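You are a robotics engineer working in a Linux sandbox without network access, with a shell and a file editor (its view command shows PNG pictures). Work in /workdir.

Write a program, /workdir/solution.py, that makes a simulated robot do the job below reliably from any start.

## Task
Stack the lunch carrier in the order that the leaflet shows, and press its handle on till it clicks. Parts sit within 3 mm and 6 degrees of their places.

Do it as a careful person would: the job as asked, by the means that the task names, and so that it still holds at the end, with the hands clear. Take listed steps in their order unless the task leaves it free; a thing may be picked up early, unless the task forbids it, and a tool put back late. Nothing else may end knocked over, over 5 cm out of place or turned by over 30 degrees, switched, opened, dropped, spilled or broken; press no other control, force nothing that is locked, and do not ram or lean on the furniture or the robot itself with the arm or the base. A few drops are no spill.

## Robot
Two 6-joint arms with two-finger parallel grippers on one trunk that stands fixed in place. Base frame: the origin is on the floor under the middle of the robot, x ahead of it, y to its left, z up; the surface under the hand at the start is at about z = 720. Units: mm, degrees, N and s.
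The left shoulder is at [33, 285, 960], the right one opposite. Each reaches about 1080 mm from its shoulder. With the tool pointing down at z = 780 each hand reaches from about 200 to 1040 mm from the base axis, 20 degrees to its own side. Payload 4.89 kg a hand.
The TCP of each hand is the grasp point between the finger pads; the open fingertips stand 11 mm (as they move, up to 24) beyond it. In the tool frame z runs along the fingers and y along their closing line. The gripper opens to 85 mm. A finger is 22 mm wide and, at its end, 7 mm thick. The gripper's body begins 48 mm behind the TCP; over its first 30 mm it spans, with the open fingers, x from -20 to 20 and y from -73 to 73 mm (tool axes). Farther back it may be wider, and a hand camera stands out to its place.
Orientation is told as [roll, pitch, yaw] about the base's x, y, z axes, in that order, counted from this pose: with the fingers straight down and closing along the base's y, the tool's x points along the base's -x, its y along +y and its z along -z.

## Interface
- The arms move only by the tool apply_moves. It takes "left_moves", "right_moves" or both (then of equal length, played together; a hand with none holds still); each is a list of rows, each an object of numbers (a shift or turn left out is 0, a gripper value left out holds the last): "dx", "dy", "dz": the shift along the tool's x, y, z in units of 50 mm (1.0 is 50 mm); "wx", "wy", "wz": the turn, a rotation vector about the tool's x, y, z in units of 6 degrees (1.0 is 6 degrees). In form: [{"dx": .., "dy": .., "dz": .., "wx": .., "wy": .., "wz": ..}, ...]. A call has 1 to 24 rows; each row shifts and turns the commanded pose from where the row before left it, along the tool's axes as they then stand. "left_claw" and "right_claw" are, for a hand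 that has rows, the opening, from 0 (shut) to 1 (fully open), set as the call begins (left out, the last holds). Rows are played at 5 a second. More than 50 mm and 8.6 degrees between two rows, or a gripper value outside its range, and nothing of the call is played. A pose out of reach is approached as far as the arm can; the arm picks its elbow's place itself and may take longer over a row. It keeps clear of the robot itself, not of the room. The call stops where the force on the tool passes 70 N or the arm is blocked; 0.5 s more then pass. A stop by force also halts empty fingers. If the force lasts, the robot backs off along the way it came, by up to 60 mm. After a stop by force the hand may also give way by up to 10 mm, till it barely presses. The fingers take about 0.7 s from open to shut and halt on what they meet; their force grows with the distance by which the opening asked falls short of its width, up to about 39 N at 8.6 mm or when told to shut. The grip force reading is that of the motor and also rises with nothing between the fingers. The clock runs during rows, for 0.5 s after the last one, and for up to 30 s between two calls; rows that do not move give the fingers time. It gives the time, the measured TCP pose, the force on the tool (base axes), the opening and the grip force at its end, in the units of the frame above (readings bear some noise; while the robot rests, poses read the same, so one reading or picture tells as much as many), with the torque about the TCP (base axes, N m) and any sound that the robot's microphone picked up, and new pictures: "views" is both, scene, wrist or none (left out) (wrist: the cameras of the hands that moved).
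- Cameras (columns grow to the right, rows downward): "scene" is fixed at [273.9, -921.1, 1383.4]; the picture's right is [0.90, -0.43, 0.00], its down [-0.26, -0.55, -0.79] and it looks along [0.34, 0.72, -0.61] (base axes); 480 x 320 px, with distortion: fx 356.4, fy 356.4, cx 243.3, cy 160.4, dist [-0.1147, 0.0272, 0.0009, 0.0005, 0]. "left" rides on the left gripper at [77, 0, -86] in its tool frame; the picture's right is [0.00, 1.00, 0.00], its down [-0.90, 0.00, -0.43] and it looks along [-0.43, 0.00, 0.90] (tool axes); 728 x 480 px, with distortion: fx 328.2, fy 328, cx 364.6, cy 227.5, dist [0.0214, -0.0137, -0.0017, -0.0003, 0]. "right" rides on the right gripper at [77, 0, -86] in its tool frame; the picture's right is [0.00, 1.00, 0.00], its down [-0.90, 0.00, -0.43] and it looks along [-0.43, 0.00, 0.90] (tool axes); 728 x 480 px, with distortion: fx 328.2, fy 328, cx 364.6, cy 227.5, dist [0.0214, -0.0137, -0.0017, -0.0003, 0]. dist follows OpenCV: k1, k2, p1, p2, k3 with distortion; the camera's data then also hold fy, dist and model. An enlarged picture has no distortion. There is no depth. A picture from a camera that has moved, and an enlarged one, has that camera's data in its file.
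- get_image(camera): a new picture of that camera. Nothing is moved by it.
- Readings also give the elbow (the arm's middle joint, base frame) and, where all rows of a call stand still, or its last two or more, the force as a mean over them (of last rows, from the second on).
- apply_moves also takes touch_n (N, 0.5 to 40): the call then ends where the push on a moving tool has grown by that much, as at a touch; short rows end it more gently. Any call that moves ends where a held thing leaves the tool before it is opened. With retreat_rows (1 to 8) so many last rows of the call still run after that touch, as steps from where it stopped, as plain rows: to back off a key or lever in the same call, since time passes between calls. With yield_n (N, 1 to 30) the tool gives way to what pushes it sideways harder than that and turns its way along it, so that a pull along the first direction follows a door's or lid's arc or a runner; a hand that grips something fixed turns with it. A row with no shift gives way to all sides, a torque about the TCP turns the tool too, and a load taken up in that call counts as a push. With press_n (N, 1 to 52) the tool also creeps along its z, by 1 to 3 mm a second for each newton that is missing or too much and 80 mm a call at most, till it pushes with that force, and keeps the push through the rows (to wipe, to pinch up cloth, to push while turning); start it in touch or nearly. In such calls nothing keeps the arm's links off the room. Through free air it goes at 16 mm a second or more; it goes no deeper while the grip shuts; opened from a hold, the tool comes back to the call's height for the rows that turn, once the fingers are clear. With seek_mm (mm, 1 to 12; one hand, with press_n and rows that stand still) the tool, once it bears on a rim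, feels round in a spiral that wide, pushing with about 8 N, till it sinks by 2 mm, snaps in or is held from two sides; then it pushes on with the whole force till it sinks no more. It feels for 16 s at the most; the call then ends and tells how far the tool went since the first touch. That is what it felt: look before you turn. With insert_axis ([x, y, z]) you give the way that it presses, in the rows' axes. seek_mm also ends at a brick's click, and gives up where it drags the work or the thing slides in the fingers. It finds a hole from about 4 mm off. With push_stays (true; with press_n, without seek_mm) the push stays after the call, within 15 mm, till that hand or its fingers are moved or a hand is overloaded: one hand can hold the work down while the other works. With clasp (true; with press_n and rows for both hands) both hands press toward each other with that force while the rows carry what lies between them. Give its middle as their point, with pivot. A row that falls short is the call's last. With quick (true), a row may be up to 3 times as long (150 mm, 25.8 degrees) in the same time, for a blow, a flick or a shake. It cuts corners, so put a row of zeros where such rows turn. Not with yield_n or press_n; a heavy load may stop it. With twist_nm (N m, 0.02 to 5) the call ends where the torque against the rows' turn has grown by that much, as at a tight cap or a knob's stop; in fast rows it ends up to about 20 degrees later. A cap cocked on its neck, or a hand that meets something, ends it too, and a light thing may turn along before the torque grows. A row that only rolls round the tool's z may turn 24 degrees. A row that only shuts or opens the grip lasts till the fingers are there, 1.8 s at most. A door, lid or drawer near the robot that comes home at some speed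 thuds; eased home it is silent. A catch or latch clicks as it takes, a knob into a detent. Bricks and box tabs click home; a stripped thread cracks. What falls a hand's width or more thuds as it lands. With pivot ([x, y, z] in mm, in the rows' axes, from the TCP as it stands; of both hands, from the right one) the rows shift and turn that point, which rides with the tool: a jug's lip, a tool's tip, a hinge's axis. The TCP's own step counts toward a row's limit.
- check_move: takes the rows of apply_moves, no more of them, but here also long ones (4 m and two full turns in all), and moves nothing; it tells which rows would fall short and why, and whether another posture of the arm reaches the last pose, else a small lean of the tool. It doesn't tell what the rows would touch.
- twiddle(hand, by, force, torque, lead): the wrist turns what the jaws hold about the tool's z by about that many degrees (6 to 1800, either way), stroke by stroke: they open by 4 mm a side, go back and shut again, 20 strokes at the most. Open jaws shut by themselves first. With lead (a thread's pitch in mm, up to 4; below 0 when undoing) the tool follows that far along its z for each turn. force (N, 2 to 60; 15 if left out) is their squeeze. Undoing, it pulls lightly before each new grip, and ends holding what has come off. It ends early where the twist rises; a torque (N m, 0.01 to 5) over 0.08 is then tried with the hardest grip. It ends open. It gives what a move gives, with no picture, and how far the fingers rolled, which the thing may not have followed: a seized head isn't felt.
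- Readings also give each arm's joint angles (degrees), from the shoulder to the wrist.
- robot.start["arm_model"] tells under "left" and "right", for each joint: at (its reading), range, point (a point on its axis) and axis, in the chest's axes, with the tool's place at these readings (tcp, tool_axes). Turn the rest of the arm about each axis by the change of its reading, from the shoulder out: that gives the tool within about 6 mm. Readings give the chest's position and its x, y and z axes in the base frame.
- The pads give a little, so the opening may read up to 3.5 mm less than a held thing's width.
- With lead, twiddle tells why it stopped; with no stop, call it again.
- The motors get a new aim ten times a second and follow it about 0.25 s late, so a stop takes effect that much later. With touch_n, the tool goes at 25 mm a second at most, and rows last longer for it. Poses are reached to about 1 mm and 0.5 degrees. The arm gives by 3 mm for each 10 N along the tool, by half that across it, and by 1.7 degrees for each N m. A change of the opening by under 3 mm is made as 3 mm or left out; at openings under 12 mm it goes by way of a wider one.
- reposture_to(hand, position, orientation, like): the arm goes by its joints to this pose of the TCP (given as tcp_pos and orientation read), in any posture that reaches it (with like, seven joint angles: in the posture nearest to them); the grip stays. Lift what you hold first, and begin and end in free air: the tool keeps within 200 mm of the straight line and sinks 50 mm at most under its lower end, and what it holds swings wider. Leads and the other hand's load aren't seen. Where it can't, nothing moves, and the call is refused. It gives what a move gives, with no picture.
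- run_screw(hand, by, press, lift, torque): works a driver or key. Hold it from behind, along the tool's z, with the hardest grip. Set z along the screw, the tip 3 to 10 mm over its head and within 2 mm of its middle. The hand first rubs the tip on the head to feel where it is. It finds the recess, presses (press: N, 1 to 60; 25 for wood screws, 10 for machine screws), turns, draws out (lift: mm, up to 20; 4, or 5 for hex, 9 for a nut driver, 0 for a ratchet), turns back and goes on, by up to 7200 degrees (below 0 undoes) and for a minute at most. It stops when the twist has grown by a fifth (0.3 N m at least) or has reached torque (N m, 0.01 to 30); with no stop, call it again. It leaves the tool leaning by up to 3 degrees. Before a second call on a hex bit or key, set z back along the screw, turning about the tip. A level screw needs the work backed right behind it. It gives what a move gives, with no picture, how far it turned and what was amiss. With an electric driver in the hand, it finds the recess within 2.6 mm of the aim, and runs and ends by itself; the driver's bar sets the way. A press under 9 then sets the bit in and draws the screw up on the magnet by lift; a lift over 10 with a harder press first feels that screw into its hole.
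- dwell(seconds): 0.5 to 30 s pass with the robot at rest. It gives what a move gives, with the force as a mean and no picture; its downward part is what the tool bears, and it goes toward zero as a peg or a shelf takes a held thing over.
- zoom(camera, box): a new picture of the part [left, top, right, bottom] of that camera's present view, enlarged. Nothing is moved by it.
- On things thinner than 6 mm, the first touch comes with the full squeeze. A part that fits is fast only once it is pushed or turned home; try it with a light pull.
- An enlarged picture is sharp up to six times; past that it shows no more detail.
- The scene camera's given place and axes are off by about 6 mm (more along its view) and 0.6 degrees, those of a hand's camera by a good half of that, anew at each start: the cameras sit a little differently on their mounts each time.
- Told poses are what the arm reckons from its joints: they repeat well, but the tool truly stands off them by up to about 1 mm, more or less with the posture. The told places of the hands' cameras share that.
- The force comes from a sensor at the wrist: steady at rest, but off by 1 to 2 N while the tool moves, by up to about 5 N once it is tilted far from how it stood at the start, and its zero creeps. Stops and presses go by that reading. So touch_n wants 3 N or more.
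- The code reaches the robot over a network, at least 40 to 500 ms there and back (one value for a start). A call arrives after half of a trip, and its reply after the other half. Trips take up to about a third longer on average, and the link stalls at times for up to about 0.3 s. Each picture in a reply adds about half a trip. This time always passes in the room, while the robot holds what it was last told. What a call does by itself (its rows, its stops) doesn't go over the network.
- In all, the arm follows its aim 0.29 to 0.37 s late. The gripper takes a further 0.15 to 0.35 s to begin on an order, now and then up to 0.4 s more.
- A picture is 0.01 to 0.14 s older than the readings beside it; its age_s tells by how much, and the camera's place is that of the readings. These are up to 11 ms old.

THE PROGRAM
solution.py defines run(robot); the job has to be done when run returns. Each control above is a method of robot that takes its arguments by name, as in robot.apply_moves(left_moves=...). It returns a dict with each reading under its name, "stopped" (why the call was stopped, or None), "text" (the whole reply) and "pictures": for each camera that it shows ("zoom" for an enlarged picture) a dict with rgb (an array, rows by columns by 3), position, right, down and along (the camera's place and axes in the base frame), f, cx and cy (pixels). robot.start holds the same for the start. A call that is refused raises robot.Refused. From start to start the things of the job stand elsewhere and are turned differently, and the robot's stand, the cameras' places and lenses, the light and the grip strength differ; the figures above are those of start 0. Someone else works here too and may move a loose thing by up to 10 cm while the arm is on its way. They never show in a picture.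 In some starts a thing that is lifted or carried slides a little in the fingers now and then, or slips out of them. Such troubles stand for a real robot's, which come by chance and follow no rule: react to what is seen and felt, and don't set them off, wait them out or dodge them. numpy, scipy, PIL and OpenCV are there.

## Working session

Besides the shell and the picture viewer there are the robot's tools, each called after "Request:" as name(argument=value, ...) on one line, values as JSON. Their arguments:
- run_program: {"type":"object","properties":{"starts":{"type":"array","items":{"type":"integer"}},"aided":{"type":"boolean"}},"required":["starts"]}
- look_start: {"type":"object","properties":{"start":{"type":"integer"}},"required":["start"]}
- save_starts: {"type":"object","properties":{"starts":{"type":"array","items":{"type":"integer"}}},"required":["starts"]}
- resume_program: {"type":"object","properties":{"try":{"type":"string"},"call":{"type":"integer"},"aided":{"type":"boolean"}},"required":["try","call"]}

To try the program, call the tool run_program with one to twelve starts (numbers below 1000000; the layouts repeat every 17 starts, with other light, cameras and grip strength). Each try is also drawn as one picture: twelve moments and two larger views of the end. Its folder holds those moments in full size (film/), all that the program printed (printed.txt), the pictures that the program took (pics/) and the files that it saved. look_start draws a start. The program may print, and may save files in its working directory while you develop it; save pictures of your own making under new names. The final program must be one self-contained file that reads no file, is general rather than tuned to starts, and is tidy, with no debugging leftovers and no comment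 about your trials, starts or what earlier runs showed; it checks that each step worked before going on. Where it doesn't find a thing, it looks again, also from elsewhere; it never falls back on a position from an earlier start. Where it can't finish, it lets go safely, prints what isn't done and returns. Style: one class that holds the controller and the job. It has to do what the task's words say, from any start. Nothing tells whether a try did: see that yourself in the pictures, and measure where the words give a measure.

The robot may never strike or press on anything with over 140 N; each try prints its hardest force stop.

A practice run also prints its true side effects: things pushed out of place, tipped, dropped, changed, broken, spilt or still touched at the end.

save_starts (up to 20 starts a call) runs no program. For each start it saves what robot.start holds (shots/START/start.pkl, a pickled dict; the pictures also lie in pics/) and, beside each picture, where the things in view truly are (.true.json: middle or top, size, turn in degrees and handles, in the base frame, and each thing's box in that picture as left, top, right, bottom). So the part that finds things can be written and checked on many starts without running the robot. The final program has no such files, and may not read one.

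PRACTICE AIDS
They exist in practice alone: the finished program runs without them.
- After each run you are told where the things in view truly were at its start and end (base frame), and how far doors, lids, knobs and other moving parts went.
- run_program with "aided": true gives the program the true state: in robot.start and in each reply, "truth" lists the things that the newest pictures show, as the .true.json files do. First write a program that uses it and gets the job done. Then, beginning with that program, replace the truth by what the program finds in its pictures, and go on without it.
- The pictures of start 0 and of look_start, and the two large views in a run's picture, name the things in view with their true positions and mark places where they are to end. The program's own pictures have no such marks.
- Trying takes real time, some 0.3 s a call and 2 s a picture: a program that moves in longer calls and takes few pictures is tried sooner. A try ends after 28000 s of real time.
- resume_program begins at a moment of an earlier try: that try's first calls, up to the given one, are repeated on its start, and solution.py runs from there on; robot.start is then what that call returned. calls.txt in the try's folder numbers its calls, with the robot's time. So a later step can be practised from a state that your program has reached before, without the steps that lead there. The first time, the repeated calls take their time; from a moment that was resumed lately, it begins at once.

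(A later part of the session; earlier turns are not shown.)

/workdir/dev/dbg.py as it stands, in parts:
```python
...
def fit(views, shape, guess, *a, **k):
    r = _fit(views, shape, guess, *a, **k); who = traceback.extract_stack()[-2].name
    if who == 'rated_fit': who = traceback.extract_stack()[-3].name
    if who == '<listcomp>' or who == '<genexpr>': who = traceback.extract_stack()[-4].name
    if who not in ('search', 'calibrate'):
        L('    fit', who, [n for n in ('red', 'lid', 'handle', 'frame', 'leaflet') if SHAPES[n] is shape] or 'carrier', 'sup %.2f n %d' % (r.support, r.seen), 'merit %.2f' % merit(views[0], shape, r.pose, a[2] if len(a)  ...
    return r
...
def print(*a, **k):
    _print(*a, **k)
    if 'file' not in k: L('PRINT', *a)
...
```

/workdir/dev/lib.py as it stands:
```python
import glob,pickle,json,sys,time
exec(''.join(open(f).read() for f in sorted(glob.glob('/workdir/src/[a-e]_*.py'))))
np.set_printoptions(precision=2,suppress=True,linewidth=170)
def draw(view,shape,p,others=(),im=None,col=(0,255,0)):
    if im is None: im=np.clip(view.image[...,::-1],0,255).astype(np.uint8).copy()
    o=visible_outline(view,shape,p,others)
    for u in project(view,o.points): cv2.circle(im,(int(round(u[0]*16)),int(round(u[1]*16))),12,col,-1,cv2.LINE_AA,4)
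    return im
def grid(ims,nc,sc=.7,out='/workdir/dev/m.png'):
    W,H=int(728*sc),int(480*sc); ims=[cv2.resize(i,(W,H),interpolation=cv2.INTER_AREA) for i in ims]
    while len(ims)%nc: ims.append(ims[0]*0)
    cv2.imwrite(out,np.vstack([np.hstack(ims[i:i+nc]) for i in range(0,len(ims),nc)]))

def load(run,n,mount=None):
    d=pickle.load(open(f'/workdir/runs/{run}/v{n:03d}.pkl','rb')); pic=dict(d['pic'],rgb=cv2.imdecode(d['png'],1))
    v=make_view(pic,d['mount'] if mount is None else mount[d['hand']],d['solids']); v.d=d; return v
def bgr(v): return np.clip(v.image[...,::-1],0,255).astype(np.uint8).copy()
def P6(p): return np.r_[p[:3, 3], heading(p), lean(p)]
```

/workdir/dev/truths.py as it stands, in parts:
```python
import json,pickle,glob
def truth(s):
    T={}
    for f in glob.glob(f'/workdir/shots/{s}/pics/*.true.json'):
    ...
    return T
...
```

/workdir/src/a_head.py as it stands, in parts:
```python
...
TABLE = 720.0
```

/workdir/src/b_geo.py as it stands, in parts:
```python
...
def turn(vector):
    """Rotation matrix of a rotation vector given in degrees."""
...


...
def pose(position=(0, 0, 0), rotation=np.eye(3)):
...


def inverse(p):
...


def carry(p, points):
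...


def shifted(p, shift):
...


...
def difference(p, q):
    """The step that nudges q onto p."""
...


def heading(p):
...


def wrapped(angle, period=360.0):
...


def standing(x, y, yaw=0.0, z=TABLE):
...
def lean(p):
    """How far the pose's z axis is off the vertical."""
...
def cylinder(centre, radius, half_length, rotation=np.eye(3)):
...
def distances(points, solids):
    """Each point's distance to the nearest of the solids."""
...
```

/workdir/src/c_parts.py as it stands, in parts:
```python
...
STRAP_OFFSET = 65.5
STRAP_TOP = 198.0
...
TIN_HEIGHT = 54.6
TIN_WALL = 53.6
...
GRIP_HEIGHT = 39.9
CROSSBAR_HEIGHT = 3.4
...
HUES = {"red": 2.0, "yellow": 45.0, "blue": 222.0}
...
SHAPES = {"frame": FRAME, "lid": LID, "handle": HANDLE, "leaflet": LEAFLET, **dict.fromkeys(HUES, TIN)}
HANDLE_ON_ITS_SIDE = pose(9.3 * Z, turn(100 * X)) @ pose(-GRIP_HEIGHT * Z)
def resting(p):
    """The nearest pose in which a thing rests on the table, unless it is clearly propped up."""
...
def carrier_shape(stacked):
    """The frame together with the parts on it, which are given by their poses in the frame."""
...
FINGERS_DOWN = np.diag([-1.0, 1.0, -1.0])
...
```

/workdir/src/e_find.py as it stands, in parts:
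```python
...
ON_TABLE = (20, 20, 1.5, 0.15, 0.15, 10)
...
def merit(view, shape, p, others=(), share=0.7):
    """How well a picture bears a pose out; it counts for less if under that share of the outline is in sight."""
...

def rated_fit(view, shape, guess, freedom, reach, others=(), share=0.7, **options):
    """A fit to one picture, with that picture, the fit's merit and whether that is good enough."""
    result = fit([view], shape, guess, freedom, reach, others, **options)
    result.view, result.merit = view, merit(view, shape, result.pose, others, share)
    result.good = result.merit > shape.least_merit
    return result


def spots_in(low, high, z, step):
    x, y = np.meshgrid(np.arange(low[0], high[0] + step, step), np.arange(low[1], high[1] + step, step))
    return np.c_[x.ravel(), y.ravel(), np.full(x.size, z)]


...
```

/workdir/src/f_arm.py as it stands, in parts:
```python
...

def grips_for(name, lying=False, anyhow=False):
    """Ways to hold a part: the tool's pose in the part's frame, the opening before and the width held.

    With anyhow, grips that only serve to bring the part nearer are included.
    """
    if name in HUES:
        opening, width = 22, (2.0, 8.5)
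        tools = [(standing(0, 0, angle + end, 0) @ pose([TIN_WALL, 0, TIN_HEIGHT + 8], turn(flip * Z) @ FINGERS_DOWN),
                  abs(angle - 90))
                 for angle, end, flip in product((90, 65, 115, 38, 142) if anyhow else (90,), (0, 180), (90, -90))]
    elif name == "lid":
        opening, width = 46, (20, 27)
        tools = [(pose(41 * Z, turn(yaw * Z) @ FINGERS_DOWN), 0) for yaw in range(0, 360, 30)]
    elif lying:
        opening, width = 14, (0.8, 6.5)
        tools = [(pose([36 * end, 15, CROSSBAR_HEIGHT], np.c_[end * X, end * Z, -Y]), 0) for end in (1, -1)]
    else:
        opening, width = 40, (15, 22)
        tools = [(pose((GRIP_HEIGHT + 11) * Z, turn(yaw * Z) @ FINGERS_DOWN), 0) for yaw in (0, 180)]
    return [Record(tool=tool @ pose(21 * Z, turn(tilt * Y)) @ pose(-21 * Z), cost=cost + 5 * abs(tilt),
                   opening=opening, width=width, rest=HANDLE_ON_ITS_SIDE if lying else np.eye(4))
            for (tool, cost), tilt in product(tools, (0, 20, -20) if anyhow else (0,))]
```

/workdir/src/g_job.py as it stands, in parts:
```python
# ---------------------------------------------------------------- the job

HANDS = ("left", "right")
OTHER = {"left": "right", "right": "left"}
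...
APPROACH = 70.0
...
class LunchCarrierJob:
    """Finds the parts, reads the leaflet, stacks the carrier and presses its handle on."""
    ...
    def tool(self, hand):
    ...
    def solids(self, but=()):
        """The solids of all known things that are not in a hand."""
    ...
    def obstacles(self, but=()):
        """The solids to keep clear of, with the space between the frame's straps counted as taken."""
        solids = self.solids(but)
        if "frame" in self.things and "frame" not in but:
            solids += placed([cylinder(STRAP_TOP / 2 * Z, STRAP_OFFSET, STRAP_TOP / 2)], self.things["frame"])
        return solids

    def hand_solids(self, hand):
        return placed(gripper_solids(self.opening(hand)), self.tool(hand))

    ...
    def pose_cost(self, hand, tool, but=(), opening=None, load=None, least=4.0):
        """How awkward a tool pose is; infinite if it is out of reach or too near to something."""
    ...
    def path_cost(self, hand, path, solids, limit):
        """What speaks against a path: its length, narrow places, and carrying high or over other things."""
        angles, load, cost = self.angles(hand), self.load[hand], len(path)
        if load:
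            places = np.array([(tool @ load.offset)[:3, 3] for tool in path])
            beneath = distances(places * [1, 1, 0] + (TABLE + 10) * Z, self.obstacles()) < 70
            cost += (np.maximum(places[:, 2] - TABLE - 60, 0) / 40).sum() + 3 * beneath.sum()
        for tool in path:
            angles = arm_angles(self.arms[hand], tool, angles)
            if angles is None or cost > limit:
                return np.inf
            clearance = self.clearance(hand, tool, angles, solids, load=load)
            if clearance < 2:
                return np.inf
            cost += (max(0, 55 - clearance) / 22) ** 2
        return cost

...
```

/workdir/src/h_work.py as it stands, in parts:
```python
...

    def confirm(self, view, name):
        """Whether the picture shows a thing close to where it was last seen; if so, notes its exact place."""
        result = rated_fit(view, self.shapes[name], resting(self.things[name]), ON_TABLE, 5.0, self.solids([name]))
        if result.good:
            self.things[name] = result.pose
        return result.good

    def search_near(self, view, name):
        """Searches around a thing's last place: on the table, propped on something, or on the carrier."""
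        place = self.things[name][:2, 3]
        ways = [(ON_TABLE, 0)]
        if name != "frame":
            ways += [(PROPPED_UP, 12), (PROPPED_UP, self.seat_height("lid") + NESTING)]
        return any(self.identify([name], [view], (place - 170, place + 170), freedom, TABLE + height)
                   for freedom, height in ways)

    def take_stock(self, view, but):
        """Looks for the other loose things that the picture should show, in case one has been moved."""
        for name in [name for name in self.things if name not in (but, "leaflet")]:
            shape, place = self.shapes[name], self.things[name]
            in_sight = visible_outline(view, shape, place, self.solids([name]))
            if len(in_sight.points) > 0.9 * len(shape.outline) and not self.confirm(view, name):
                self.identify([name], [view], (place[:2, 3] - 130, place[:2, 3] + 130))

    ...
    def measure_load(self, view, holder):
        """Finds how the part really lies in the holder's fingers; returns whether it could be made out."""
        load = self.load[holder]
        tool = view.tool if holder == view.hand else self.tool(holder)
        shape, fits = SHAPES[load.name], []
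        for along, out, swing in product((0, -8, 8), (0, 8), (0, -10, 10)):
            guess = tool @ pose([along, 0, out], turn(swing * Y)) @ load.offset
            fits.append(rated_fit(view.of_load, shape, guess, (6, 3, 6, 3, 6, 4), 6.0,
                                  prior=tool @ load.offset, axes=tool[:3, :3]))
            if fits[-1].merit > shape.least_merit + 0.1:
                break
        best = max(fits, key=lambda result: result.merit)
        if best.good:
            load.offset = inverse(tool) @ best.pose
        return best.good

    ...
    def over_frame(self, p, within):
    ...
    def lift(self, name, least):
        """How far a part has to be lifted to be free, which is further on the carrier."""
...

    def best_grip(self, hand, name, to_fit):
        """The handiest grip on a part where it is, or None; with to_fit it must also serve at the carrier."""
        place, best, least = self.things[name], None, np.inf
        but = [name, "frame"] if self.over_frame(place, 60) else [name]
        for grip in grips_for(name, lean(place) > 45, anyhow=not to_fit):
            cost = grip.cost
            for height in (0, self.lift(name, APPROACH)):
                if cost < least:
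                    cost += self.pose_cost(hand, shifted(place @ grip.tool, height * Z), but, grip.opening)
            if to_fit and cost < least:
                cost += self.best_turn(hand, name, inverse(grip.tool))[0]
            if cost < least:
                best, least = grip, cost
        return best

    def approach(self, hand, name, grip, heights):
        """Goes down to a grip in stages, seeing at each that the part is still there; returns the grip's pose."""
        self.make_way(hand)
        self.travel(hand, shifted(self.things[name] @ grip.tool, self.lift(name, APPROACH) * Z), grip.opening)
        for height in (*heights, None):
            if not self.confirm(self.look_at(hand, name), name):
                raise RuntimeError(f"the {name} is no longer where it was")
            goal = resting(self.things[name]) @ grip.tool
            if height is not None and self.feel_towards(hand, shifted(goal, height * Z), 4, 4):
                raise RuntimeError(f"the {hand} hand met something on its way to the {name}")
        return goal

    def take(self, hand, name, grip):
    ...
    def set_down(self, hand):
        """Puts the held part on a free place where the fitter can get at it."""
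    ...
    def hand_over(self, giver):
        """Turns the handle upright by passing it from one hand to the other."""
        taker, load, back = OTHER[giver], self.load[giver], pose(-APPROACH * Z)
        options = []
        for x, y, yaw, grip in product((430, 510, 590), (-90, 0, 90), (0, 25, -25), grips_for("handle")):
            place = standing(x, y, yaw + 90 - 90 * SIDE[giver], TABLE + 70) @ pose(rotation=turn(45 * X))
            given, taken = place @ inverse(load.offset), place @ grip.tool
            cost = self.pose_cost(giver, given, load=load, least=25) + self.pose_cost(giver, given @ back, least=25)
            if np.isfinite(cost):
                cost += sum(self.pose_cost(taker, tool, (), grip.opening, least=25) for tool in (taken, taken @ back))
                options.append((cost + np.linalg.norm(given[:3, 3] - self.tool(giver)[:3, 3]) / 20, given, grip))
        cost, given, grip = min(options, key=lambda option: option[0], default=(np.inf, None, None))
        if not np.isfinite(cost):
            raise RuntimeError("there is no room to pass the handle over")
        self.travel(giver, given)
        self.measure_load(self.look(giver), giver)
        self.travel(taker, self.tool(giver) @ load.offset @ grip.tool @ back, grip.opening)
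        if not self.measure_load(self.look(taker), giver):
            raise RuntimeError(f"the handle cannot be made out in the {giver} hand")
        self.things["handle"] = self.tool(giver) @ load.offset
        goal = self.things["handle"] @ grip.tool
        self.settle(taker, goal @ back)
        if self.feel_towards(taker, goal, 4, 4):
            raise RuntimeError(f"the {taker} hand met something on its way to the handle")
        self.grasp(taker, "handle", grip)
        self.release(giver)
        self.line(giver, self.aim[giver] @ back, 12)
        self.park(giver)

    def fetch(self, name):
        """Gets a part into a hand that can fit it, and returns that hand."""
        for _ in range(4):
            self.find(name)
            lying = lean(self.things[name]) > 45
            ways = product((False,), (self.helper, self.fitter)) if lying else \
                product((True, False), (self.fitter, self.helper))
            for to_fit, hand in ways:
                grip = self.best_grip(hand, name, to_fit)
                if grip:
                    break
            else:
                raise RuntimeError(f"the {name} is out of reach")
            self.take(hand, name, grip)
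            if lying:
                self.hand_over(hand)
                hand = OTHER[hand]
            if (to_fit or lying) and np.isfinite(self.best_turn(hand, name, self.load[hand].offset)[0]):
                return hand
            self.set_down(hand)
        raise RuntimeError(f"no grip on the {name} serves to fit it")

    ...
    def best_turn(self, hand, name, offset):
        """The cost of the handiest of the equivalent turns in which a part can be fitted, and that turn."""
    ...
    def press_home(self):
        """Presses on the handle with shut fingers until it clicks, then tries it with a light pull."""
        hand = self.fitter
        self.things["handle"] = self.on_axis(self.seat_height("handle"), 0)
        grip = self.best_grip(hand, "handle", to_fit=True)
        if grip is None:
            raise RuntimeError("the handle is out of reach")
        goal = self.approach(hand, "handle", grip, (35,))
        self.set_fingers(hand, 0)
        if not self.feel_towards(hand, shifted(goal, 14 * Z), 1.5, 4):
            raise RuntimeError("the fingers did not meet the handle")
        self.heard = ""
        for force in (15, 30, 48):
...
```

```bash
cd /workdir; python3 - <<'E'
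import re
p='src/e_find.py'; s=open(p).read()
old=s[s.index('def rated_fit('):s.index('def spots_in(')]
new='''def rated_fit(view, shape, guess, freedom, reach, others=(), share=0.7, spin=0.0, **options):
    """A fit to one picture, with that picture, the fit's merit and whether that is good enough.

    A round outline fits at any turn, so turns about the thing's own axis are tried as well, up to spin.
    """
    def rating(p):
        return merit(view, shape, p, others, share)

    result = fit([view], shape, guess, freedom, reach, others, **options)
    if spin and shape.marks is not None:
        spun = max((result.pose @ standing(0, 0, yaw, 0) for yaw in np.arange(-spin, spin, 0.75)), key=rating)
        result = max(result, fit([view], shape, spun, freedom, 3.0, others, **options), key=lambda r: rating(r.pose))
    result.view, result.merit = view, rating(result.pose)
    result.good = result.merit > shape.least_merit
    return result


'''
s=s.replace(old,new); open(p,'w').write(s)
E
cat > dev/q3.py <<'E'
exec(open('/workdir/dev/lib.py').read())
import os,re
for run in sys.argv[1:]:
    who=dict((int(a),b) for a,b in re.findall(r'VIEW (\d+) \w+ t=\S+ by (\w+)',open(f'/workdir/runs/{run}/log.txt').read()))
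    for n in sorted(who):
        if who[n] not in ('line_up','set_down','hand_over'): continue
        v=load(run,n); d=v.d
        if not d['load'][d['hand']]: continue
        name,off=d['load'][d['hand']]; tool=d['tool']; shape=SHAPES[name]
        T=[t for t in d['truth'] or [] if name in t['name']]
        t0=time.time(); fits=[]
        for along,out,swing in product((0,-8,8),(0,8),(0,-10,10)):
            guess=tool@pose([along,0,out],turn(swing*Y))@off
            fits.append(rated_fit(v,shape,guess,(6,3,6,3,6,4),6.0,spin=15,prior=tool@off,axes=tool[:3,:3]))
        b=max(fits,key=lambda r:r.merit)
        mid=carry(b.pose,{'lid':[0,0,15.5],'handle':[0,0,24.7]}.get(name,[0,0,27.3]))
        print(run,n,name,'first %.2f best %.2f'%(fits[0].merit,b.merit),'diff first',np.round(difference(fits[0].pose,b.pose),1),'err',np.round(mid-T[0]['centre'],1) if T else '', round(wrapped(heading(b.pose)-T[0]['yaw'],180),1) if T else '','slid',np.round(difference(b.pose,tool@off),1),'%.1fs'%(time.time()-t0))
E
python3 dev/q3.py 010_start1 010_start2
```

```text
010_start1 25 red first 0.87 best 0.87 diff first [-0. -0.  0.  0.  0. -0.] err [-0.1  0.5 -1.5] 0.1 slid [-0.3  0.4 -0.6  0.1  0.2 -0.9] 2.1s
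010_start1 26 red first 0.84 best 0.84 diff first [ 0.  0. -0.  0. -0.  0.] err [ 0.5  0.8 -2.4] -0.3 slid [-0.7 -0.1  0.1  0.  -0.1 -0. ] 2.1s
010_start1 37 blue first 0.85 best 0.86 diff first [ 0.1  0.  -0.1  0.  -0.1  0. ] err [ 0.7  0.4 -2.2] 0.1 slid [ 0.3 -0.7 -0.8  0.4  0.1 -0.4] 2.1s
010_start1 38 blue first 0.83 best 0.83 diff first [-0. -0.  0.  0.  0. -0.] err [ 0.3  1.6 -2.1] -0.5 slid [-0.7  0.  -4.2 -0.2  0.  -1.3] 2.2s
010_start1 45 yellow first 0.82 best 0.82 diff first [ 0.  0. -0.  0. -0. -0.] err [ 0.4  0.5 -1.4] 0.3 slid [-0.2 -0.4 -5.1 -0.1  0.5  3.3] 2.2s
010_start1 46 yellow first 0.85 best 0.85 diff first [ 0.  0. -0.  0. -0.  0.] err [ 0.1  1.3 -1.9] 0.3 slid [-0.7 -0.3 -2.1 -0.2  0.   8.6] 2.1s
010_start1 47 yellow first 0.84 best 0.84 diff first [ 0.  0. -0. -0. -0. -0.] err [ 1.   0.7 -2.2] -0.2 slid [-0.1  0.3  0.4  0.5 -0.4  9.1] 2.1s
010_start1 48 yellow first 0.84 best 0.84 diff first [-0. -0.  0. -0.  0. -0.] err [ 0.6  1.4 -2.9] -0.1 slid [-0.6 -0.1 -0.6 -0.1 -0.1  9.3] 2.1s
010_start1 49 yellow first 0.85 best 0.85 diff first [-0. -0.  0. -0. -0. -0.] err [ 1.   0.5 -2.2] 0.3 slid [-0.5 -0.2 -0.2 -0.1 -0.1  8.6] 2.0s
010_start1 50 yellow first 0.84 best 0.84 diff first [ 0. -0.  0. -0. -0.  0.] err [ 0.2  1.2 -2.3] 0.3 slid [-0.6  0.1 -0.1 -0.1 -0.   8.3] 2.0s
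010_start1 51 yellow first 0.84 best 0.84 diff first [-0. -0.  0.  0.  0. -0.] err [ 0.3  1.7 -2.4] 0.4 slid [-0.6  0.6 -0.6  0.2 -0.1  8.8] 2.0s
010_start1 52 yellow first 0.87 best 0.87 diff first [-0.  0. -0.  0.  0.  0.] err [ 1.1  0.2 -2.5] -0.5 slid [-0.7 -0.5 -0.4 -0.5  0.1  7.6] 2.0s
010_start1 58 yellow first 0.85 best 0.85 diff first [ 0.  0. -0.  0. -0. -0.] err [ 0.3  1.2 -2.2] 0.3 slid [ 0.4 -0.1 -1.   0.4 -0.1 13.4] 1.9s
010_start1 59 yellow first 0.81 best 0.81 diff first [-0. -0.  0. -0. -0.  0.] err [ 0.4  1.5 -2.3] -0.6 slid [-0.6  0.1 -0.1 -0.  -0.   8.9] 2.0s
010_start1 66 lid first 0.85 best 0.85 diff first [0. 0. 0. 0. 0. 0.] err [ 0.8  1.3 -2.4] -47.7 slid [-1.1  0.5  0.4  0.4 -0.   0. ] 0.4s
010_start1 67 lid first 0.85 best 0.85 diff first [ 0.   0.   0.   0.1 -0.1  0. ] err [ 0.9  1.7 -1.9] -47.7 slid [ 0.3  0.2  0.4  0.5 -0.9  0. ] 0.4s
010_start1 77 handle first 0.54 best 0.57 diff first [ 0.3 -1.1 -0.6 -0.4  0.5 -0.9] err [ 0.4  1.2 -0.4] 0.8 slid [-0.2  2.2  0.3 -1.2 -0.8  0.8] 0.4s
010_start1 80 handle first 0.63 best 0.65 diff first [-0.1 -0.2  0.3  0.1  0.1 -0.3] err [ 1.6  1.1 -4.7] 0.3 slid [-0.4  1.  -1.4  1.   1.6 -0. ] 0.4s
010_start1 81 handle first 0.64 best 0.66 diff first [-0.2 -0.  -2.3  0.5  1.  -0.2] err [ 1.1  0.8 -2.7] -0.4 slid [-0.2  0.   0.7 -0.4 -0.8  0.2] 0.4s
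010_start2 21 red first 0.87 best 0.87 diff first [ 0.  0.  0.  0.  0. -0.] err [-0.4 -0.6 -3.1] 0.5 slid [-0.  -0.7 -0.9  0.   0.3  0.3] 2.0s
010_start2 22 red first 0.87 best 0.88 diff first [ 0.3  0.8  0.8  0.6 -0.4  0.2] err [ 0.  -2.  -3.5] -0.1 slid [-0.2 -0.7 -1.  -0.6  0.5 -0.1] 2.0s
010_start2 28 blue first 0.85 best 0.86 diff first [-0. -0.  0. -0. -0.  0.] err [ 0.9 -0.4 -2. ] -0.2 slid [-1.4 -0.2 -0.4  0.6  0.4  1.9] 2.1s
010_start2 34 blue first 0.85 best 0.85 diff first [0. 0. 0. 0. 0. 0.] err [ 0.4 -1.2 -3.6] 0.5 slid [ 0.5  0.  -8.3  0.3  0.1 -5.7] 2.0s
010_start2 35 blue first 0.83 best 0.84 diff first [-0.  0.  0.  0.  0. -0.] err [ 0.5 -1.4 -3. ] 0.4 slid [ 0.1 -0.4 -0.2 -0.   0.  -4.6] 2.0s
010_start2 36 blue first 0.85 best 0.86 diff first [-0.  0.  0.  0.  0. -0.] err [ 0.3 -1.7 -3.2] 0.4 slid [ 1.3 -1.2 -0.3 -0.7 -1.1 -4.5] 1.9s
010_start2 37 blue first 0.86 best 0.86 diff first [-0.  0.  0. -0. -0.  0.] err [ 0.3 -1.2 -3. ] 0.3 slid [ 1.1 -0.5 -0.8 -0.1 -1.2 -4.4] 1.9s
010_start2 38 blue first 0.88 best 0.88 diff first [ 0. -0.  0.  0. -0. -0.] err [ 0.5 -0.7 -3. ] -0.2 slid [ 1.  -0.2 -0.7 -0.  -1.2 -4.4] 1.9s
010_start2 39 blue first 0.90 best 0.90 diff first [-0.  0.  0. -0.  0.  0.] err [ 0.2 -1.  -3. ] 0.2 slid [ 1.2  0.1  0.1  0.  -1.3 -4.6] 1.9s
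010_start2 40 blue first 0.89 best 0.89 diff first [-0.  0.  0.  0.  0.  0.] err [-0.4 -0.7 -2.1] -0.2 slid [ 0.3  0.1 -0.2 -0.1 -0.5 -4.6] 2.0s
010_start2 41 blue first 0.89 best 0.89 diff first [-0.  0.  0. -0.  0.  0.] err [-0.1 -1.2 -3. ] -0.1 slid [-0.1 -0.7 -2.3 -0.1  0.4 -8.2] 2.0s
010_start2 51 blue first 0.87 best 0.87 diff first [ 0.   0.1  0.1  0.1 -0.1  0.1] err [ 0.6 -1.4 -2.5] -0.3 slid [ 0.  -0.7 -0.9 -0.1  0.3  0.2] 1.9s
010_start2 52 blue first 0.88 best 0.88 diff first [0. 0. 0. 0. 0. 0.] err [ 0.1 -1.7 -3.5] 0.3 slid [ 0.1 -0.4 -0.3 -0.   0.  -0. ] 2.0s
010_start2 53 blue first 0.88 best 0.88 diff first [ 0. -0. -0. -0. -0.  0.] err [ 0.5 -1.5 -2.9] 0.2 slid [ 0.2 -0.1 -6.5  0.1 -0.2 -0.1] 1.9s
010_start2 60 yellow first 0.89 best 0.89 diff first [ 0.2 -0.5 -0.3 -0.1 -0.1 -0.1] err [-0.  -0.4 -2.2] 0.1 slid [-0.2 -0.2 -0.1  0.   0.4  0.2] 1.9s
010_start2 61 yellow first 0.88 best 0.88 diff first [-0.  0.  0.  0.  0. -0.] err [-0.1 -1.1 -2.8] -0.0 slid [ 0.2 -0.4 -0.4  0.1 -0.  -0.1] 1.9s
010_start2 76 lid first 0.85 best 0.85 diff first [ 0.  0. -0.  0. -0. -0.] err [ 0.7 -1.3 -3.1] 48.4 slid [ 0.1 -1.4  0.   0.1 -0.5  0. ] 0.4s
010_start2 77 lid first 0.86 best 0.86 diff first [-0.  0.  0. -0.  0. -0.] err [ 0.3 -1.  -2.5] 48.4 slid [-0.1  0.1 -0.2  0.   0.1 -0. ] 0.4s
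010_start2 87 handle first 0.54 best 0.54 diff first [0. 0. 0. 0. 0. 0.] err [-1.8  1.6 -1.1] -1.5 slid [-1.6  2.3 -0.2  0.3  0.3 -1.6] 0.4s
010_start2 90 handle first 0.57 best 0.60 diff first [ 0.1  0.4 -0.1  0.2 -0.4  0.4] err [ 1.1 -1.5 -2.9] 0.6 slid [ 1.9 -0.2 -1.7  0.4 -0.6  0.2] 0.4s
010_start2 91 handle first 0.56 best 0.64 diff first [ 0.2  0.4 -1.1  0.3 -0.7  0.6] err [ 1.1 -1.1 -1.9] -0.2 slid [ 0.  -0.5  0.2 -0.3 -0.2 -0.5] 0.4s
```

```bash
cd /workdir; cp -r src src_010; python3 - <<'E'
def sub(p, old, new, count=1):
    s=open(p).read(); assert s.count(old)>=1, (p, old); open(p,'w').write(s.replace(old,new,count))
def between(p, a, b, new):
    s=open(p).read(); i=s.index(a); j=s.index(b,i); open(p,'w').write(s[:i]+new+s[j:])

# grips
between('src/f_arm.py','def grips_for(','# ---------------------------------------------------------------- the job','''def grips_for(name, lying=False, anyhow=False):
    """Ways to hold a part: the tool's pose in the part's frame, the opening before and the width held.

    With anyhow, grips that only serve to bring the part to a better place are included.
    """
    if name in HUES:
        ways = [(standing(0, 0, angle + end, 0) @ pose([TIN_WALL, 0, TIN_HEIGHT + 8], turn(flip * Z) @ FINGERS_DOWN),
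                 22, (2.0, 8.5), abs(angle - 90))
                for angle, end, flip in product((90, 65, 115, 38, 142) if anyhow else (90,), (0, 180), (90, -90))]
    elif name == "lid":
        ways = [(pose(41 * Z, turn(yaw * Z) @ FINGERS_DOWN), 46, (20, 27), 0) for yaw in range(0, 360, 30)]
    elif lying:
        ways = [(pose([36 * end, 15, CROSSBAR_HEIGHT], np.c_[facing * X, facing * Z, -Y]), 14, (0.8, 6.5), 0)
                for end, facing in product((1, -1), (1, -1)) if anyhow or end == facing]
        ways += [(pose([STRAP_OFFSET * end, 20, 18], np.c_[facing * Z, -facing * X, -Y]), 28, (12, 20), 60)
                 for end, facing in product((1, -1), (1, -1)) if anyhow]
    else:
        ways = [(pose([x, 0, GRIP_HEIGHT + 11], turn(yaw * Z) @ turn(roll * X) @ FINGERS_DOWN), 40, (15, 22),
                 abs(x) + 3 * abs(roll))
                for x, roll, yaw in product(*([(0, 28, -28), (0, 20, -20)] if anyhow else [(0,), (0,)]), (0, 180))]
    tilts = (0, 20, -20, 32, -32) if anyhow else (0, 20, -20) if lying else (0,)
    return [Record(tool=tool @ pose(21 * Z, turn(tilt * Y)) @ pose(-21 * Z), cost=cost + 5 * abs(tilt),
                   opening=opening, width=width, rest=HANDLE_ON_ITS_SIDE if lying else np.eye(4))
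            for tilt, (tool, opening, width, cost) in product(tilts, ways)]


''')
sub('src/g_job.py','cylinder(STRAP_TOP / 2 * Z, STRAP_OFFSET, STRAP_TOP / 2)','cylinder(STRAP_TOP / 2 * Z, TIN_WALL, STRAP_TOP / 2)')
sub('src/g_job.py','''            beneath = distances(places * [1, 1, 0] + (TABLE + 10) * Z, self.obstacles()) < 70
            cost += (np.maximum(places[:, 2] - TABLE - 60, 0) / 40).sum() + 3 * beneath.sum()
''','''            cost += (np.maximum(places[:, 2] - TABLE - 60, 0) / 40).sum() + self.crowding(places).sum() / 30
''')
sub('src/g_job.py','''    def hand_solids(self, hand):''','''    def crowding(self, places):
        """By how much the table under each of the places lacks the room for a part."""
        return np.clip(140 - distances(places * [1, 1, 0] + (TABLE + 10) * Z, self.obstacles()), 0, 120)

    def hand_solids(self, hand):''')

W='src/h_work.py'
between(W,'    def confirm(','    def search_near(','''    def refit(self, view, name):
        """The fit of a thing close to where it was last seen."""
        return rated_fit(view, self.shapes[name], resting(self.things[name]), ON_TABLE, 5.0, self.solids([name]),
                         spin=15)

    def confirm(self, view, name):
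        """Whether the picture shows a thing close to where it was last seen; if so, notes its exact place."""
        result = self.refit(view, name)
        if result.good:
            self.things[name] = result.pose
        return result.good

''')
sub(W,'and not self.confirm(view, name):\n                self.identify','and not self.refit(view, name).good:\n                self.identify')
sub(W,'''(6, 3, 6, 3, 6, 4), 6.0,
                                  prior=tool @ load.offset, axes=tool[:3, :3]))
            if fits[-1].merit > shape.least_merit + 0.1:''','''(6, 3, 6, 3, 6, 6), 6.0, spin=15,
                                  prior=tool @ load.offset, axes=tool[:3, :3]))
            if fits[-1].merit > 0.8:''')
between(W,'    def best_grip(','    def approach(','''    def best_grip(self, hand, name, anyhow=False):
        """The handiest grip on a part where it is, or None; unless anyhow, it must serve for the next step too."""
        place, best, least = self.things[name], None, np.inf
        lying = lean(place) > 45
        but = [name, "frame"] if self.over_frame(place, 60) else [name]
        for grip in grips_for(name, lying, anyhow):
            cost = grip.cost
            for height in (0, self.lift(name, APPROACH)):
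                if cost < least:
                    cost += self.pose_cost(hand, shifted(place @ grip.tool, height * Z), but, grip.opening)
            if cost < least and not (anyhow or lying):
                cost += self.best_turn(hand, name, inverse(grip.tool))[0]
            if cost < least:
                best, least = grip, cost
        return best

''')
between(W,'            ways = product((False,)','            self.set_down(hand)\n        raise RuntimeError(f"no grip','''            hands = (self.helper, self.fitter) if lying else (self.fitter, self.helper)
            for anyhow, hand in product((False, True), hands):
                grip = self.best_grip(hand, name, anyhow)
                if grip:
                    break
            else:
                raise RuntimeError(f"the {name} is out of reach")
            self.take(hand, name, grip)
            if lying and not anyhow:
                self.hand_over(hand)
                hand = OTHER[hand]
            if not anyhow and np.isfinite(self.best_turn(hand, name, self.load[hand].offset)[0]):
                return hand
''')
sub(W,'self.best_grip(hand, "handle", to_fit=True)','self.best_grip(hand, "handle")')
sub(W,'''                options.append((cost + np.linalg.norm(given[:3, 3] - self.tool(giver)[:3, 3]) / 20, given, grip))''',
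'''                cost += np.linalg.norm(given[:3, 3] - self.tool(giver)[:3, 3]) / 20
                options.append((cost + self.crowding(place[None, :3, 3])[0], given, grip))''')
E
cat > dev/q4.py <<'E'
import glob,pickle,sys,time
exec(''.join(open(f).read() for f in sorted(glob.glob('/workdir/src/[a-z]_*.py'))))
np.set_printoptions(precision=1,suppress=True,linewidth=170)
st=pickle.load(open('/workdir/shots/3/start.pkl','rb'))
job=LunchCarrierJob(Record(start=st)); rng=np.random.default_rng(0)
name=sys.argv[1]; lying=len(sys.argv)>2
job.stacked={n:pose((3.5+49*i)*Z) for i,n in enumerate(['red','blue','yellow','lid'][:4 if name=='handle' else 3 if name=='lid' else 2])}
job.shapes['frame']=carrier_shape(job.stacked); res=[]
for k in range(40):
    job.things={'frame':standing(rng.uniform(720,790),rng.uniform(-330,-150),rng.uniform(-30,30)),'leaflet':standing(935,-165)}
    while True:
        a=rng.uniform(0,2*np.pi); r=rng.uniform(70,150); f=job.things['frame'][:2,3]
        p=standing(f[0]+r*np.cos(a),f[1]+r*np.sin(a),rng.uniform(0,360))@(HANDLE_ON_ITS_SIDE if lying else np.eye(4))
        if distances(carry(p,SHAPES[name].outline[:,:3]),job.solids([name])).min()>6: break
    job.things[name]=p; t=time.time()
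    out=None
    for anyhow,hand in product((False,True),HANDS):
        g=job.best_grip(hand,name,anyhow)
        if g: out=(anyhow,hand,g.cost,g.opening); break
    print(k,'r %.0f a %.0f'%(r,np.degrees(a)),p[:2,3],'yaw %.0f'%heading(p),out,'%.1fs'%(time.time()-t))
E
ls shots | head -30; python3 dev/q4.py handle lying
```

```text
0
1
10
11
12
13
14
15
16
2
3
4
5
6
7
8
9
0 r 128 a 218 [ 674.6 -399. ] yaw -164 (False, 'right', 0, 14) 0.0s
1 r 139 a 63 [858.2 -97. ] yaw -165 None 0.1s
2 r 124 a 45 [ 860.2 -190.5] yaw -127 None 0.1s
3 r 112 a 260 [ 706.6 -385.7] yaw 112 (False, 'right', 0, 14) 0.0s
4 r 97 a 214 [ 648.8 -254.6] yaw 141 (False, 'left', 100, 14) 0.0s
5 r 140 a 86 [ 777.5 -112.6] yaw 21 (False, 'left', 100, 14) 0.0s
6 r 86 a 146 [ 651.4 -221.4] yaw 33 (False, 'left', 100, 14) 0.0s
7 r 145 a 72 [ 776.5 -164.1] yaw 131 (False, 'left', 0, 14) 0.0s
8 r 146 a 159 [ 591.1 -202.5] yaw 180 (False, 'left', 0, 14) 0.0s
9 r 107 a 342 [ 890.4 -250.1] yaw -87 (False, 'right', 100, 14) 0.1s
10 r 129 a 149 [ 682.3 -178.4] yaw -104 (False, 'left', 100, 14) 0.0s
11 r 148 a 311 [ 892.9 -383.7] yaw -15 None 0.1s
12 r 144 a 289 [ 737.4 -295.2] yaw 96 (False, 'right', 0, 14) 0.0s
13 r 111 a 273 [ 780.2 -325.7] yaw -26 (False, 'right', 100, 14) 0.1s
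14 r 104 a 124 [674.6 -53.5] yaw -12 (False, 'left', 0, 14) 0.0s
15 r 117 a 104 [ 744.6 -206.9] yaw -161 None 0.0s
16 r 135 a 149 [ 689.1 -186.2] yaw -134 (False, 'left', 100, 14) 0.0s
17 r 138 a 214 [ 641.5 -316.2] yaw 52 (False, 'right', 0, 14) 0.0s
18 r 148 a 176 [ 639.5 -149.5] yaw -81 (False, 'left', 0, 14) 0.0s
19 r 135 a 317 [ 874.3 -393.2] yaw -120 (False, 'right', 0, 14) 0.0s
20 r 127 a 241 [ 691.8 -255.3] yaw 60 (False, 'right', 0, 14) 0.0s
21 r 110 a 26 [ 885.8 -119.4] yaw -92 (False, 'left', 100, 14) 0.0s
22 r 143 a 276 [ 718.5 -375.3] yaw 46 (False, 'right', 0, 14) 0.1s
23 r 109 a 291 [ 766.9 -380.1] yaw -4 None 0.1s
24 r 135 a 173 [ 622.3 -172.2] yaw -143 (False, 'left', 0, 14) 0.0s
25 r 140 a 152 [621.5 -66.4] yaw 31 (False, 'left', 0, 14) 0.0s
26 r 134 a 116 [672.1 -61.7] yaw 81 (False, 'left', 0, 14) 0.0s
27 r 103 a 41 [ 823.2 -148.9] yaw 0 None 0.1s
28 r 136 a 253 [ 737.7 -267.6] yaw -7 (False, 'left', 100, 14) 0.0s
29 r 110 a 351 [ 927.2 -270.8] yaw -89 None 0.1s
30 r 78 a 205 [ 689.2 -308.1] yaw 141 (False, 'left', 100, 14) 0.0s
31 r 117 a 153 [ 594.  -162.2] yaw 44 (False, 'left', 0, 14) 0.0s
32 r 105 a 271 [ 808.1 -345.4] yaw -148 (False, 'right', 0, 14) 0.0s
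33 r 139 a 69 [ 795.1 -105.9] yaw -157 (False, 'left', 0, 14) 0.0s
34 r 99 a 243 [ 674.4 -275.3] yaw 119 (False, 'right', 0, 14) 0.0s
35 r 122 a 258 [ 786.1 -443.2] yaw -140 (False, 'right', 0, 14) 0.0s
36 r 149 a 142 [ 625.7 -158.6] yaw -27 (False, 'left', 0, 14) 0.0s
37 r 117 a 296 [ 775.8 -367.8] yaw 172 (False, 'right', 100, 14) 0.0s
38 r 106 a 39 [ 796.6 -281.5] yaw 142 None 0.1s
39 r 146 a 70 [752.9 -38. ] yaw 59 (False, 'left', 0, 14) 0.0sTraceback (most recent call last):
  File "<stdin>", line 7, in <module>
  File "<stdin>", line 4, in between
ValueError: substring not found
```

```bash
cd /workdir; cat > dev/ed.py <<'E'
def sub(p, old, new, count=1):
    s=open(p).read(); assert s.count(old)>=1, (p, old); open(p,'w').write(s.replace(old,new,count))
def between(p, a, b, new):
    s=open(p).read(); i=s.index(a); j=s.index(b,i) if b else len(s); open(p,'w').write(s[:i]+new+s[j:])
W='src/h_work.py'; G='src/g_job.py'; A='src/f_arm.py'; F='src/e_find.py'; C='src/c_parts.py'
E
python3 - <<'E'
exec(open('dev/ed.py').read())
between('src/f_arm.py','def grips_for(',None,'''def grips_for(name, lying=False, anyhow=False):
    """Ways to hold a part: the tool's pose in the part's frame, the opening before and the width held.

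    With anyhow, grips that only serve to bring the part to a better place are included.
    """
    if name in HUES:
        ways = [(standing(0, 0, angle + end, 0) @ pose([TIN_WALL, 0, TIN_HEIGHT + 8], turn(flip * Z) @ FINGERS_DOWN),
                 22, (2.0, 8.5), abs(angle - 90))
                for angle, end, flip in product((90, 65, 115, 38, 142) if anyhow else (90,), (0, 180), (90, -90))]
    elif name == "lid":
        ways = [(pose(41 * Z, turn(yaw * Z) @ FINGERS_DOWN), 46, (20, 27), 0) for yaw in range(0, 360, 30)]
    elif lying:
        ways = [(pose([36 * end, 15, CROSSBAR_HEIGHT], np.c_[facing * X, facing * Z, -Y]), 14, (0.8, 6.5), 0)
                for end, facing in product((1, -1), (1, -1)) if anyhow or end == facing]
        ways += [(pose([STRAP_OFFSET * end, 20, 18], np.c_[facing * Z, -facing * X, -Y]), 28, (12, 20), 60)
                 for end, facing in product((1, -1), (1, -1)) if anyhow]
    else:
        ways = [(pose([x, 0, GRIP_HEIGHT], turn(yaw * Z) @ turn(roll * X) @ FINGERS_DOWN) @ pose(-11 * Z), 40, (15, 22),
                 abs(x) + 3 * abs(roll))
                for x, roll in (product((0, 28, -28), (0, 20, -20)) if anyhow else [(0, 0)]) for yaw in (0, 180)]
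    tilts = (0, 20, -20, 32, -32) if anyhow else (0, 20, -20) if lying else (0,)
    return [Record(tool=tool @ pose(21 * Z, turn(tilt * Y)) @ pose(-21 * Z), cost=cost + 5 * abs(tilt),
                   opening=opening, width=width, rest=HANDLE_ON_ITS_SIDE if lying else np.eye(4))
            for tilt, (tool, opening, width, cost) in product(tilts, ways)]


''')
sub('src/g_job.py','cylinder(STRAP_TOP / 2 * Z, STRAP_OFFSET, STRAP_TOP / 2)','cylinder(STRAP_TOP / 2 * Z, TIN_WALL, STRAP_TOP / 2)')
sub('src/g_job.py','''            beneath = distances(places * [1, 1, 0] + (TABLE + 10) * Z, self.obstacles()) < 70
            cost += (np.maximum(places[:, 2] - TABLE - 60, 0) / 40).sum() + 3 * beneath.sum()
''','''            cost += (np.maximum(places[:, 2] - TABLE - 60, 0) / 40).sum() + self.crowding(places).sum() / 30
''')
sub('src/g_job.py','''    def hand_solids(self, hand):''','''    def crowding(self, places):
        """By how much the table under each of the places lacks the room for a part."""
        return np.clip(140 - distances(places * [1, 1, 0] + (TABLE + 10) * Z, self.obstacles()), 0, 120)

    def hand_solids(self, hand):''')

between(W,'    def confirm(','    def search_near(','''    def refit(self, view, name):
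        """The fit of a thing close to where it was last seen."""
        return rated_fit(view, self.shapes[name], resting(self.things[name]), ON_TABLE, 5.0, self.solids([name]),
                         spin=15)

    def confirm(self, view, name):
        """Whether the picture shows a thing close to where it was last seen; if so, notes its exact place."""
        result = self.refit(view, name)
        if result.good:
            self.things[name] = result.pose
        return result.good

''')
sub(W,'and not self.confirm(view, name):\n                self.identify','and not self.refit(view, name).good:\n                self.identify')
sub(W,'''(6, 3, 6, 3, 6, 4), 6.0,
                                  prior=tool @ load.offset, axes=tool[:3, :3]))
            if fits[-1].merit > shape.least_merit + 0.1:''','''(6, 3, 6, 3, 6, 6), 6.0, spin=15,
                                  prior=tool @ load.offset, axes=tool[:3, :3]))
            if fits[-1].merit > 0.8:''')
between(W,'    def best_grip(','    def approach(','''    def best_grip(self, hand, name, anyhow=False):
        """The handiest grip on a part where it is, or None; unless anyhow, it must serve for the next step too."""
        place, best, least = self.things[name], None, np.inf
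        lying = lean(place) > 45
        but = [name, "frame"] if self.over_frame(place, 60) else [name]
        for grip in grips_for(name, lying, anyhow):
            cost = grip.cost
            for height in (0, self.lift(name, APPROACH)):
                if cost < least:
                    cost += self.pose_cost(hand, shifted(place @ grip.tool, height * Z), but, grip.opening)
            if cost < least and not (anyhow or lying):
                cost += self.best_turn(hand, name, inverse(grip.tool))[0]
            if cost < least:
                best, least = grip, cost
        return best

''')
between(W,'            ways = product((False,)','            self.set_down(hand)\n        raise RuntimeError(f"no grip','''            hands = (self.helper, self.fitter) if lying else (self.fitter, self.helper)
            for anyhow, hand in product((False, True), hands):
                grip = self.best_grip(hand, name, anyhow)
                if grip:
                    break
            else:
                raise RuntimeError(f"the {name} is out of reach")
            self.take(hand, name, grip)
            if lying and not anyhow:
                self.hand_over(hand)
                hand = OTHER[hand]
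            if not anyhow and np.isfinite(self.best_turn(hand, name, self.load[hand].offset)[0]):
                return hand
''')
sub(W,'self.best_grip(hand, "handle", to_fit=True)','self.best_grip(hand, "handle")')
sub(W,'''                options.append((cost + np.linalg.norm(given[:3, 3] - self.tool(giver)[:3, 3]) / 20, given, grip))''',
'''                cost += np.linalg.norm(given[:3, 3] - self.tool(giver)[:3, 3]) / 20
                options.append((cost + self.crowding(place[None, :3, 3])[0], given, grip))''')
E
sed -i 's/range(40)/range(100)/' dev/q4.py; python3 dev/q4.py handle lying | grep -v False; python3 dev/truths.py | head -40
```

```text
2 r 124 a 45 [ 860.2 -190.5] yaw -127 (True, 'left', 160, 28) 0.2s
11 r 148 a 311 [ 892.9 -383.7] yaw -15 (True, 'right', 0, 14) 0.3s
15 r 117 a 104 [ 744.6 -206.9] yaw -161 (True, 'left', 60, 28) 0.1s
23 r 109 a 291 [ 766.9 -380.1] yaw -4 (True, 'right', 60, 28) 0.3s
27 r 103 a 41 [ 823.2 -148.9] yaw 0 (True, 'left', 220, 28) 0.3s
29 r 110 a 351 [ 927.2 -270.8] yaw -89 (True, 'right', 160, 28) 0.4s
38 r 106 a 39 [ 796.6 -281.5] yaw 142 (True, 'right', 60, 28) 0.3s
57 r 95 a 313 [ 797.2 -403.5] yaw -177 (True, 'right', 0, 14) 0.3s
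61 r 117 a 31 [ 885.8 -189.1] yaw -95 (True, 'left', 160, 28) 0.2s
62 r 96 a 30 [ 875.8 -140.6] yaw -26 (True, 'right', 160, 28) 0.4s
75 r 105 a 272 [ 738.9 -355.1] yaw -6 (True, 'right', 60, 28) 0.3s
79 r 81 a 308 [ 782.1 -322. ] yaw -174 (True, 'right', 60, 28) 0.4s
80 r 115 a 263 [ 739.1 -263.3] yaw -8 (True, 'left', 160, 14) 0.3s
98 r 89 a 33 [ 873.5 -262.5] yaw -71 (True, 'left', 160, 14) 0.3s
99 r 126 a 100 [ 768.4 -173.3] yaw -164 (True, 'left', 60, 28) 0.1s
--- 0 [527.9, 188.6, 1026.8] [0.0, 0.0, -0.1] [692.6, -346.4, 992.1] [0.1, 0.0, -0.1] chest [0.3, -0.1, 960.1] [1.0, -0.0004, 0.0] scene [ 273.9 -921.1 1383.4] 328.2 (480, 728, 3)
    blue lunch tin [805.0, 66.0, 747.0] [151.0, 112.0, 55.0] 28.0 [720.0, 775.0] {}
    leaflet [1014.0, -200.0, 853.0] [420.0, 193.0, 265.0] -90.0 [720.0, 985.0] {}
    lunch carrier frame [791.0, -211.0, 819.0] [144.0, 104.0, 198.0] -150.0 [720.0, 918.0] {}
    lunch carrier handle [814.0, -73.0, 745.0] [150.0, 27.0, 50.0] -16.0 [720.0, 769.0] {}
    lunch carrier lid [591.0, -17.0, 736.0] [112.0, 112.0, 32.0] 177.0 [720.0, 752.0] {}
    red lunch tin [586.0, -283.0, 747.0] [151.0, 112.0, 55.0] -121.0 [720.0, 775.0] {}
    yellow lunch tin [695.0, -519.0, 747.0] [151.0, 112.0, 55.0] 49.0 [720.0, 775.0] {}
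--- 1 [637.3, 104.7, 1032.0] [-0.1, 0.1, 0.0] [560.0, -313.0, 996.4] [0.0, -0.1, 0.0] chest [-0.1, -0.0, 960.1] [1.0, 0.0, 0.0] scene [ -100.6 -1369.2  1809.7] 328.2 (480, 728, 3)
    blue lunch tin [557.0, 64.0, 747.0] [151.0, 112.0, 55.0] 125.0 [720.0, 775.0] {}
    lunch carrier frame [756.0, -235.0, 819.0] [144.0, 104.0, 198.0] 163.0 [720.0, 918.0] {}
    lunch carrier handle [604.0, -242.0, 732.0] [150.0, 27.0, 50.0] -88.0 [714.0, 749.0] {}
    lunch carrier lid [764.0, -15.0, 736.0] [112.0, 112.0, 32.0] 48.0 [720.0, 752.0] {}
    red lunch tin [636.0, -453.0, 747.0] [151.0, 112.0, 55.0] -159.0 [720.0, 775.0] {}
    yellow lunch tin [909.0, -499.0, 747.0] [151.0, 112.0, 55.0] -86.0 [720.0, 775.0] {}
--- 2 [546.6, 123.2, 1047.5] [0.1, 0.1, 0.0] [652.3, -472.3, 1058.9] [0.0, 0.0, -0.1] chest [0.0, 0.1, 960.2] [1.0, -0.0004, 0.0] scene [ 306.3 -228.  1833.2] 328.2 (480, 728, 3)
    blue lunch tin [819.0, 130.0, 747.0] [151.0, 112.0, 55.0] 6.0 [720.0, 775.0] {}
    lunch carrier frame [749.0, -312.0, 819.0] [144.0, 104.0, 198.0] 6.0 [720.0, 918.0] {}
    lunch carrier handle [609.0, -111.0, 732.0] [150.0, 27.0, 50.0] 141.0 [714.0, 749.0] {}
    lunch carrier lid [566.0, 125.0, 736.0] [112.0, 112.0, 32.0] 128.0 [720.0, 752.0] {}
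    red lunch tin [564.0, -351.0, 747.0] [151.0, 112.0, 55.0] -168.0 [720.0, 775.0] {}
    yellow lunch tin [692.0, -556.0, 747.0] [151.0, 112.0, 55.0] -159.0 [720.0, 775.0] {}
--- 3 [642.3, 287.5, 1045.0] [0.0, -0.1, 0.0] [522.1, -300.9, 1018.2] [0.0, 0.0, 0.0] chest [0.0, -0.1, 959.9] [1.0, 0.0, 0.0] scene [ 147.   311.2 1693.8] 328.2 (480, 728, 3)
    blue lunch tin [743.0, 266.0, 747.0] [151.0, 112.0, 55.0] -177.0 [720.0, 775.0] {}
    lunch carrier frame [764.0, -162.0, 819.0] [144.0, 104.0, 198.0] -115.0 [720.0, 918.0] {}
    lunch carrier handle [709.0, 5.0, 732.0] [150.0, 27.0, 50.0] 157.0 [714.0, 749.0] {}
    lunch carrier lid [528.0, -69.0, 736.0] [112.0, 112.0, 32.0] -97.0 [720.0, 752.0] {}
    red lunch tin [526.0, -405.0, 747.0] [151.0, 112.0, 55.0] 113.0 [720.0, 775.0] {}
    yellow lunch tin [744.0, -542.0, 747.0] [151.0, 112.0, 55.0] 108.0 [720.0, 775.0] {}
--- 4 [645.1, 325.1, 999.0] [0.0, 0.0, 0.0] [622.1, -344.0, 996.9] [0.0, 0.0, 0.0] chest [0.2, -0.0, 960.1] [1.0, -0.0004, 0.0] scene [ -28.5 -875.9 1557. ] 328.2 (480, 728, 3)
    blue lunch tin [910.0, 144.0, 747.0] [151.0, 112.0, 55.0] -78.0 [720.0, 775.0] {}
    lunch carrier frame [657.0, -144.0, 819.0] [144.0, 104.0, 198.0] -166.0 [720.0, 918.0] {}
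    lunch carrier handle [849.0, -64.0, 745.0] [150.0, 27.0, 50.0] -23.0 [720.0, 769.0] {}
    lunch carrier lid [602.0, 64.0, 736.0] [112.0, 112.0, 32.0] 134.0 [720.0, 752.0] {}
    red lunch tin [737.0, -392.0, 747.0] [151.0, 112.0, 55.0] 2.0 [720.0, 775.0] {}
    yellow lunch tin [844.0, -210.0, 747.0] [151.0, 112.0, 55.0] -73.0 [720.0, 775.0] {}
--- 5 [521.9, 204.0, 1017.9] [0.0, 0.0, 0.0] [568.6, -249.5, 985.7] [0.0, 0.0, 0.0] chest [-0.0, 0.1, 959.9] [1.0, -0.0004, 0.0] scene [  -14.2 -1237.9  2014.4] 328.2 (480, 728, 3)
    blue lunch tin [903.0, 203.0, 747.0] [151.0, 112.0, 55.0] 42.0 [720.0, 775.0] {}
    lunch carrier frame [809.0, -202.0, 819.0] [144.0, 104.0, 198.0] 88.0 [720.0, 918.0] {}
    lunch carrier handle [759.0, 54.0, 732.0] [150.0, 27.0, 50.0] 178.0 [714.0, 749.0] {}
```

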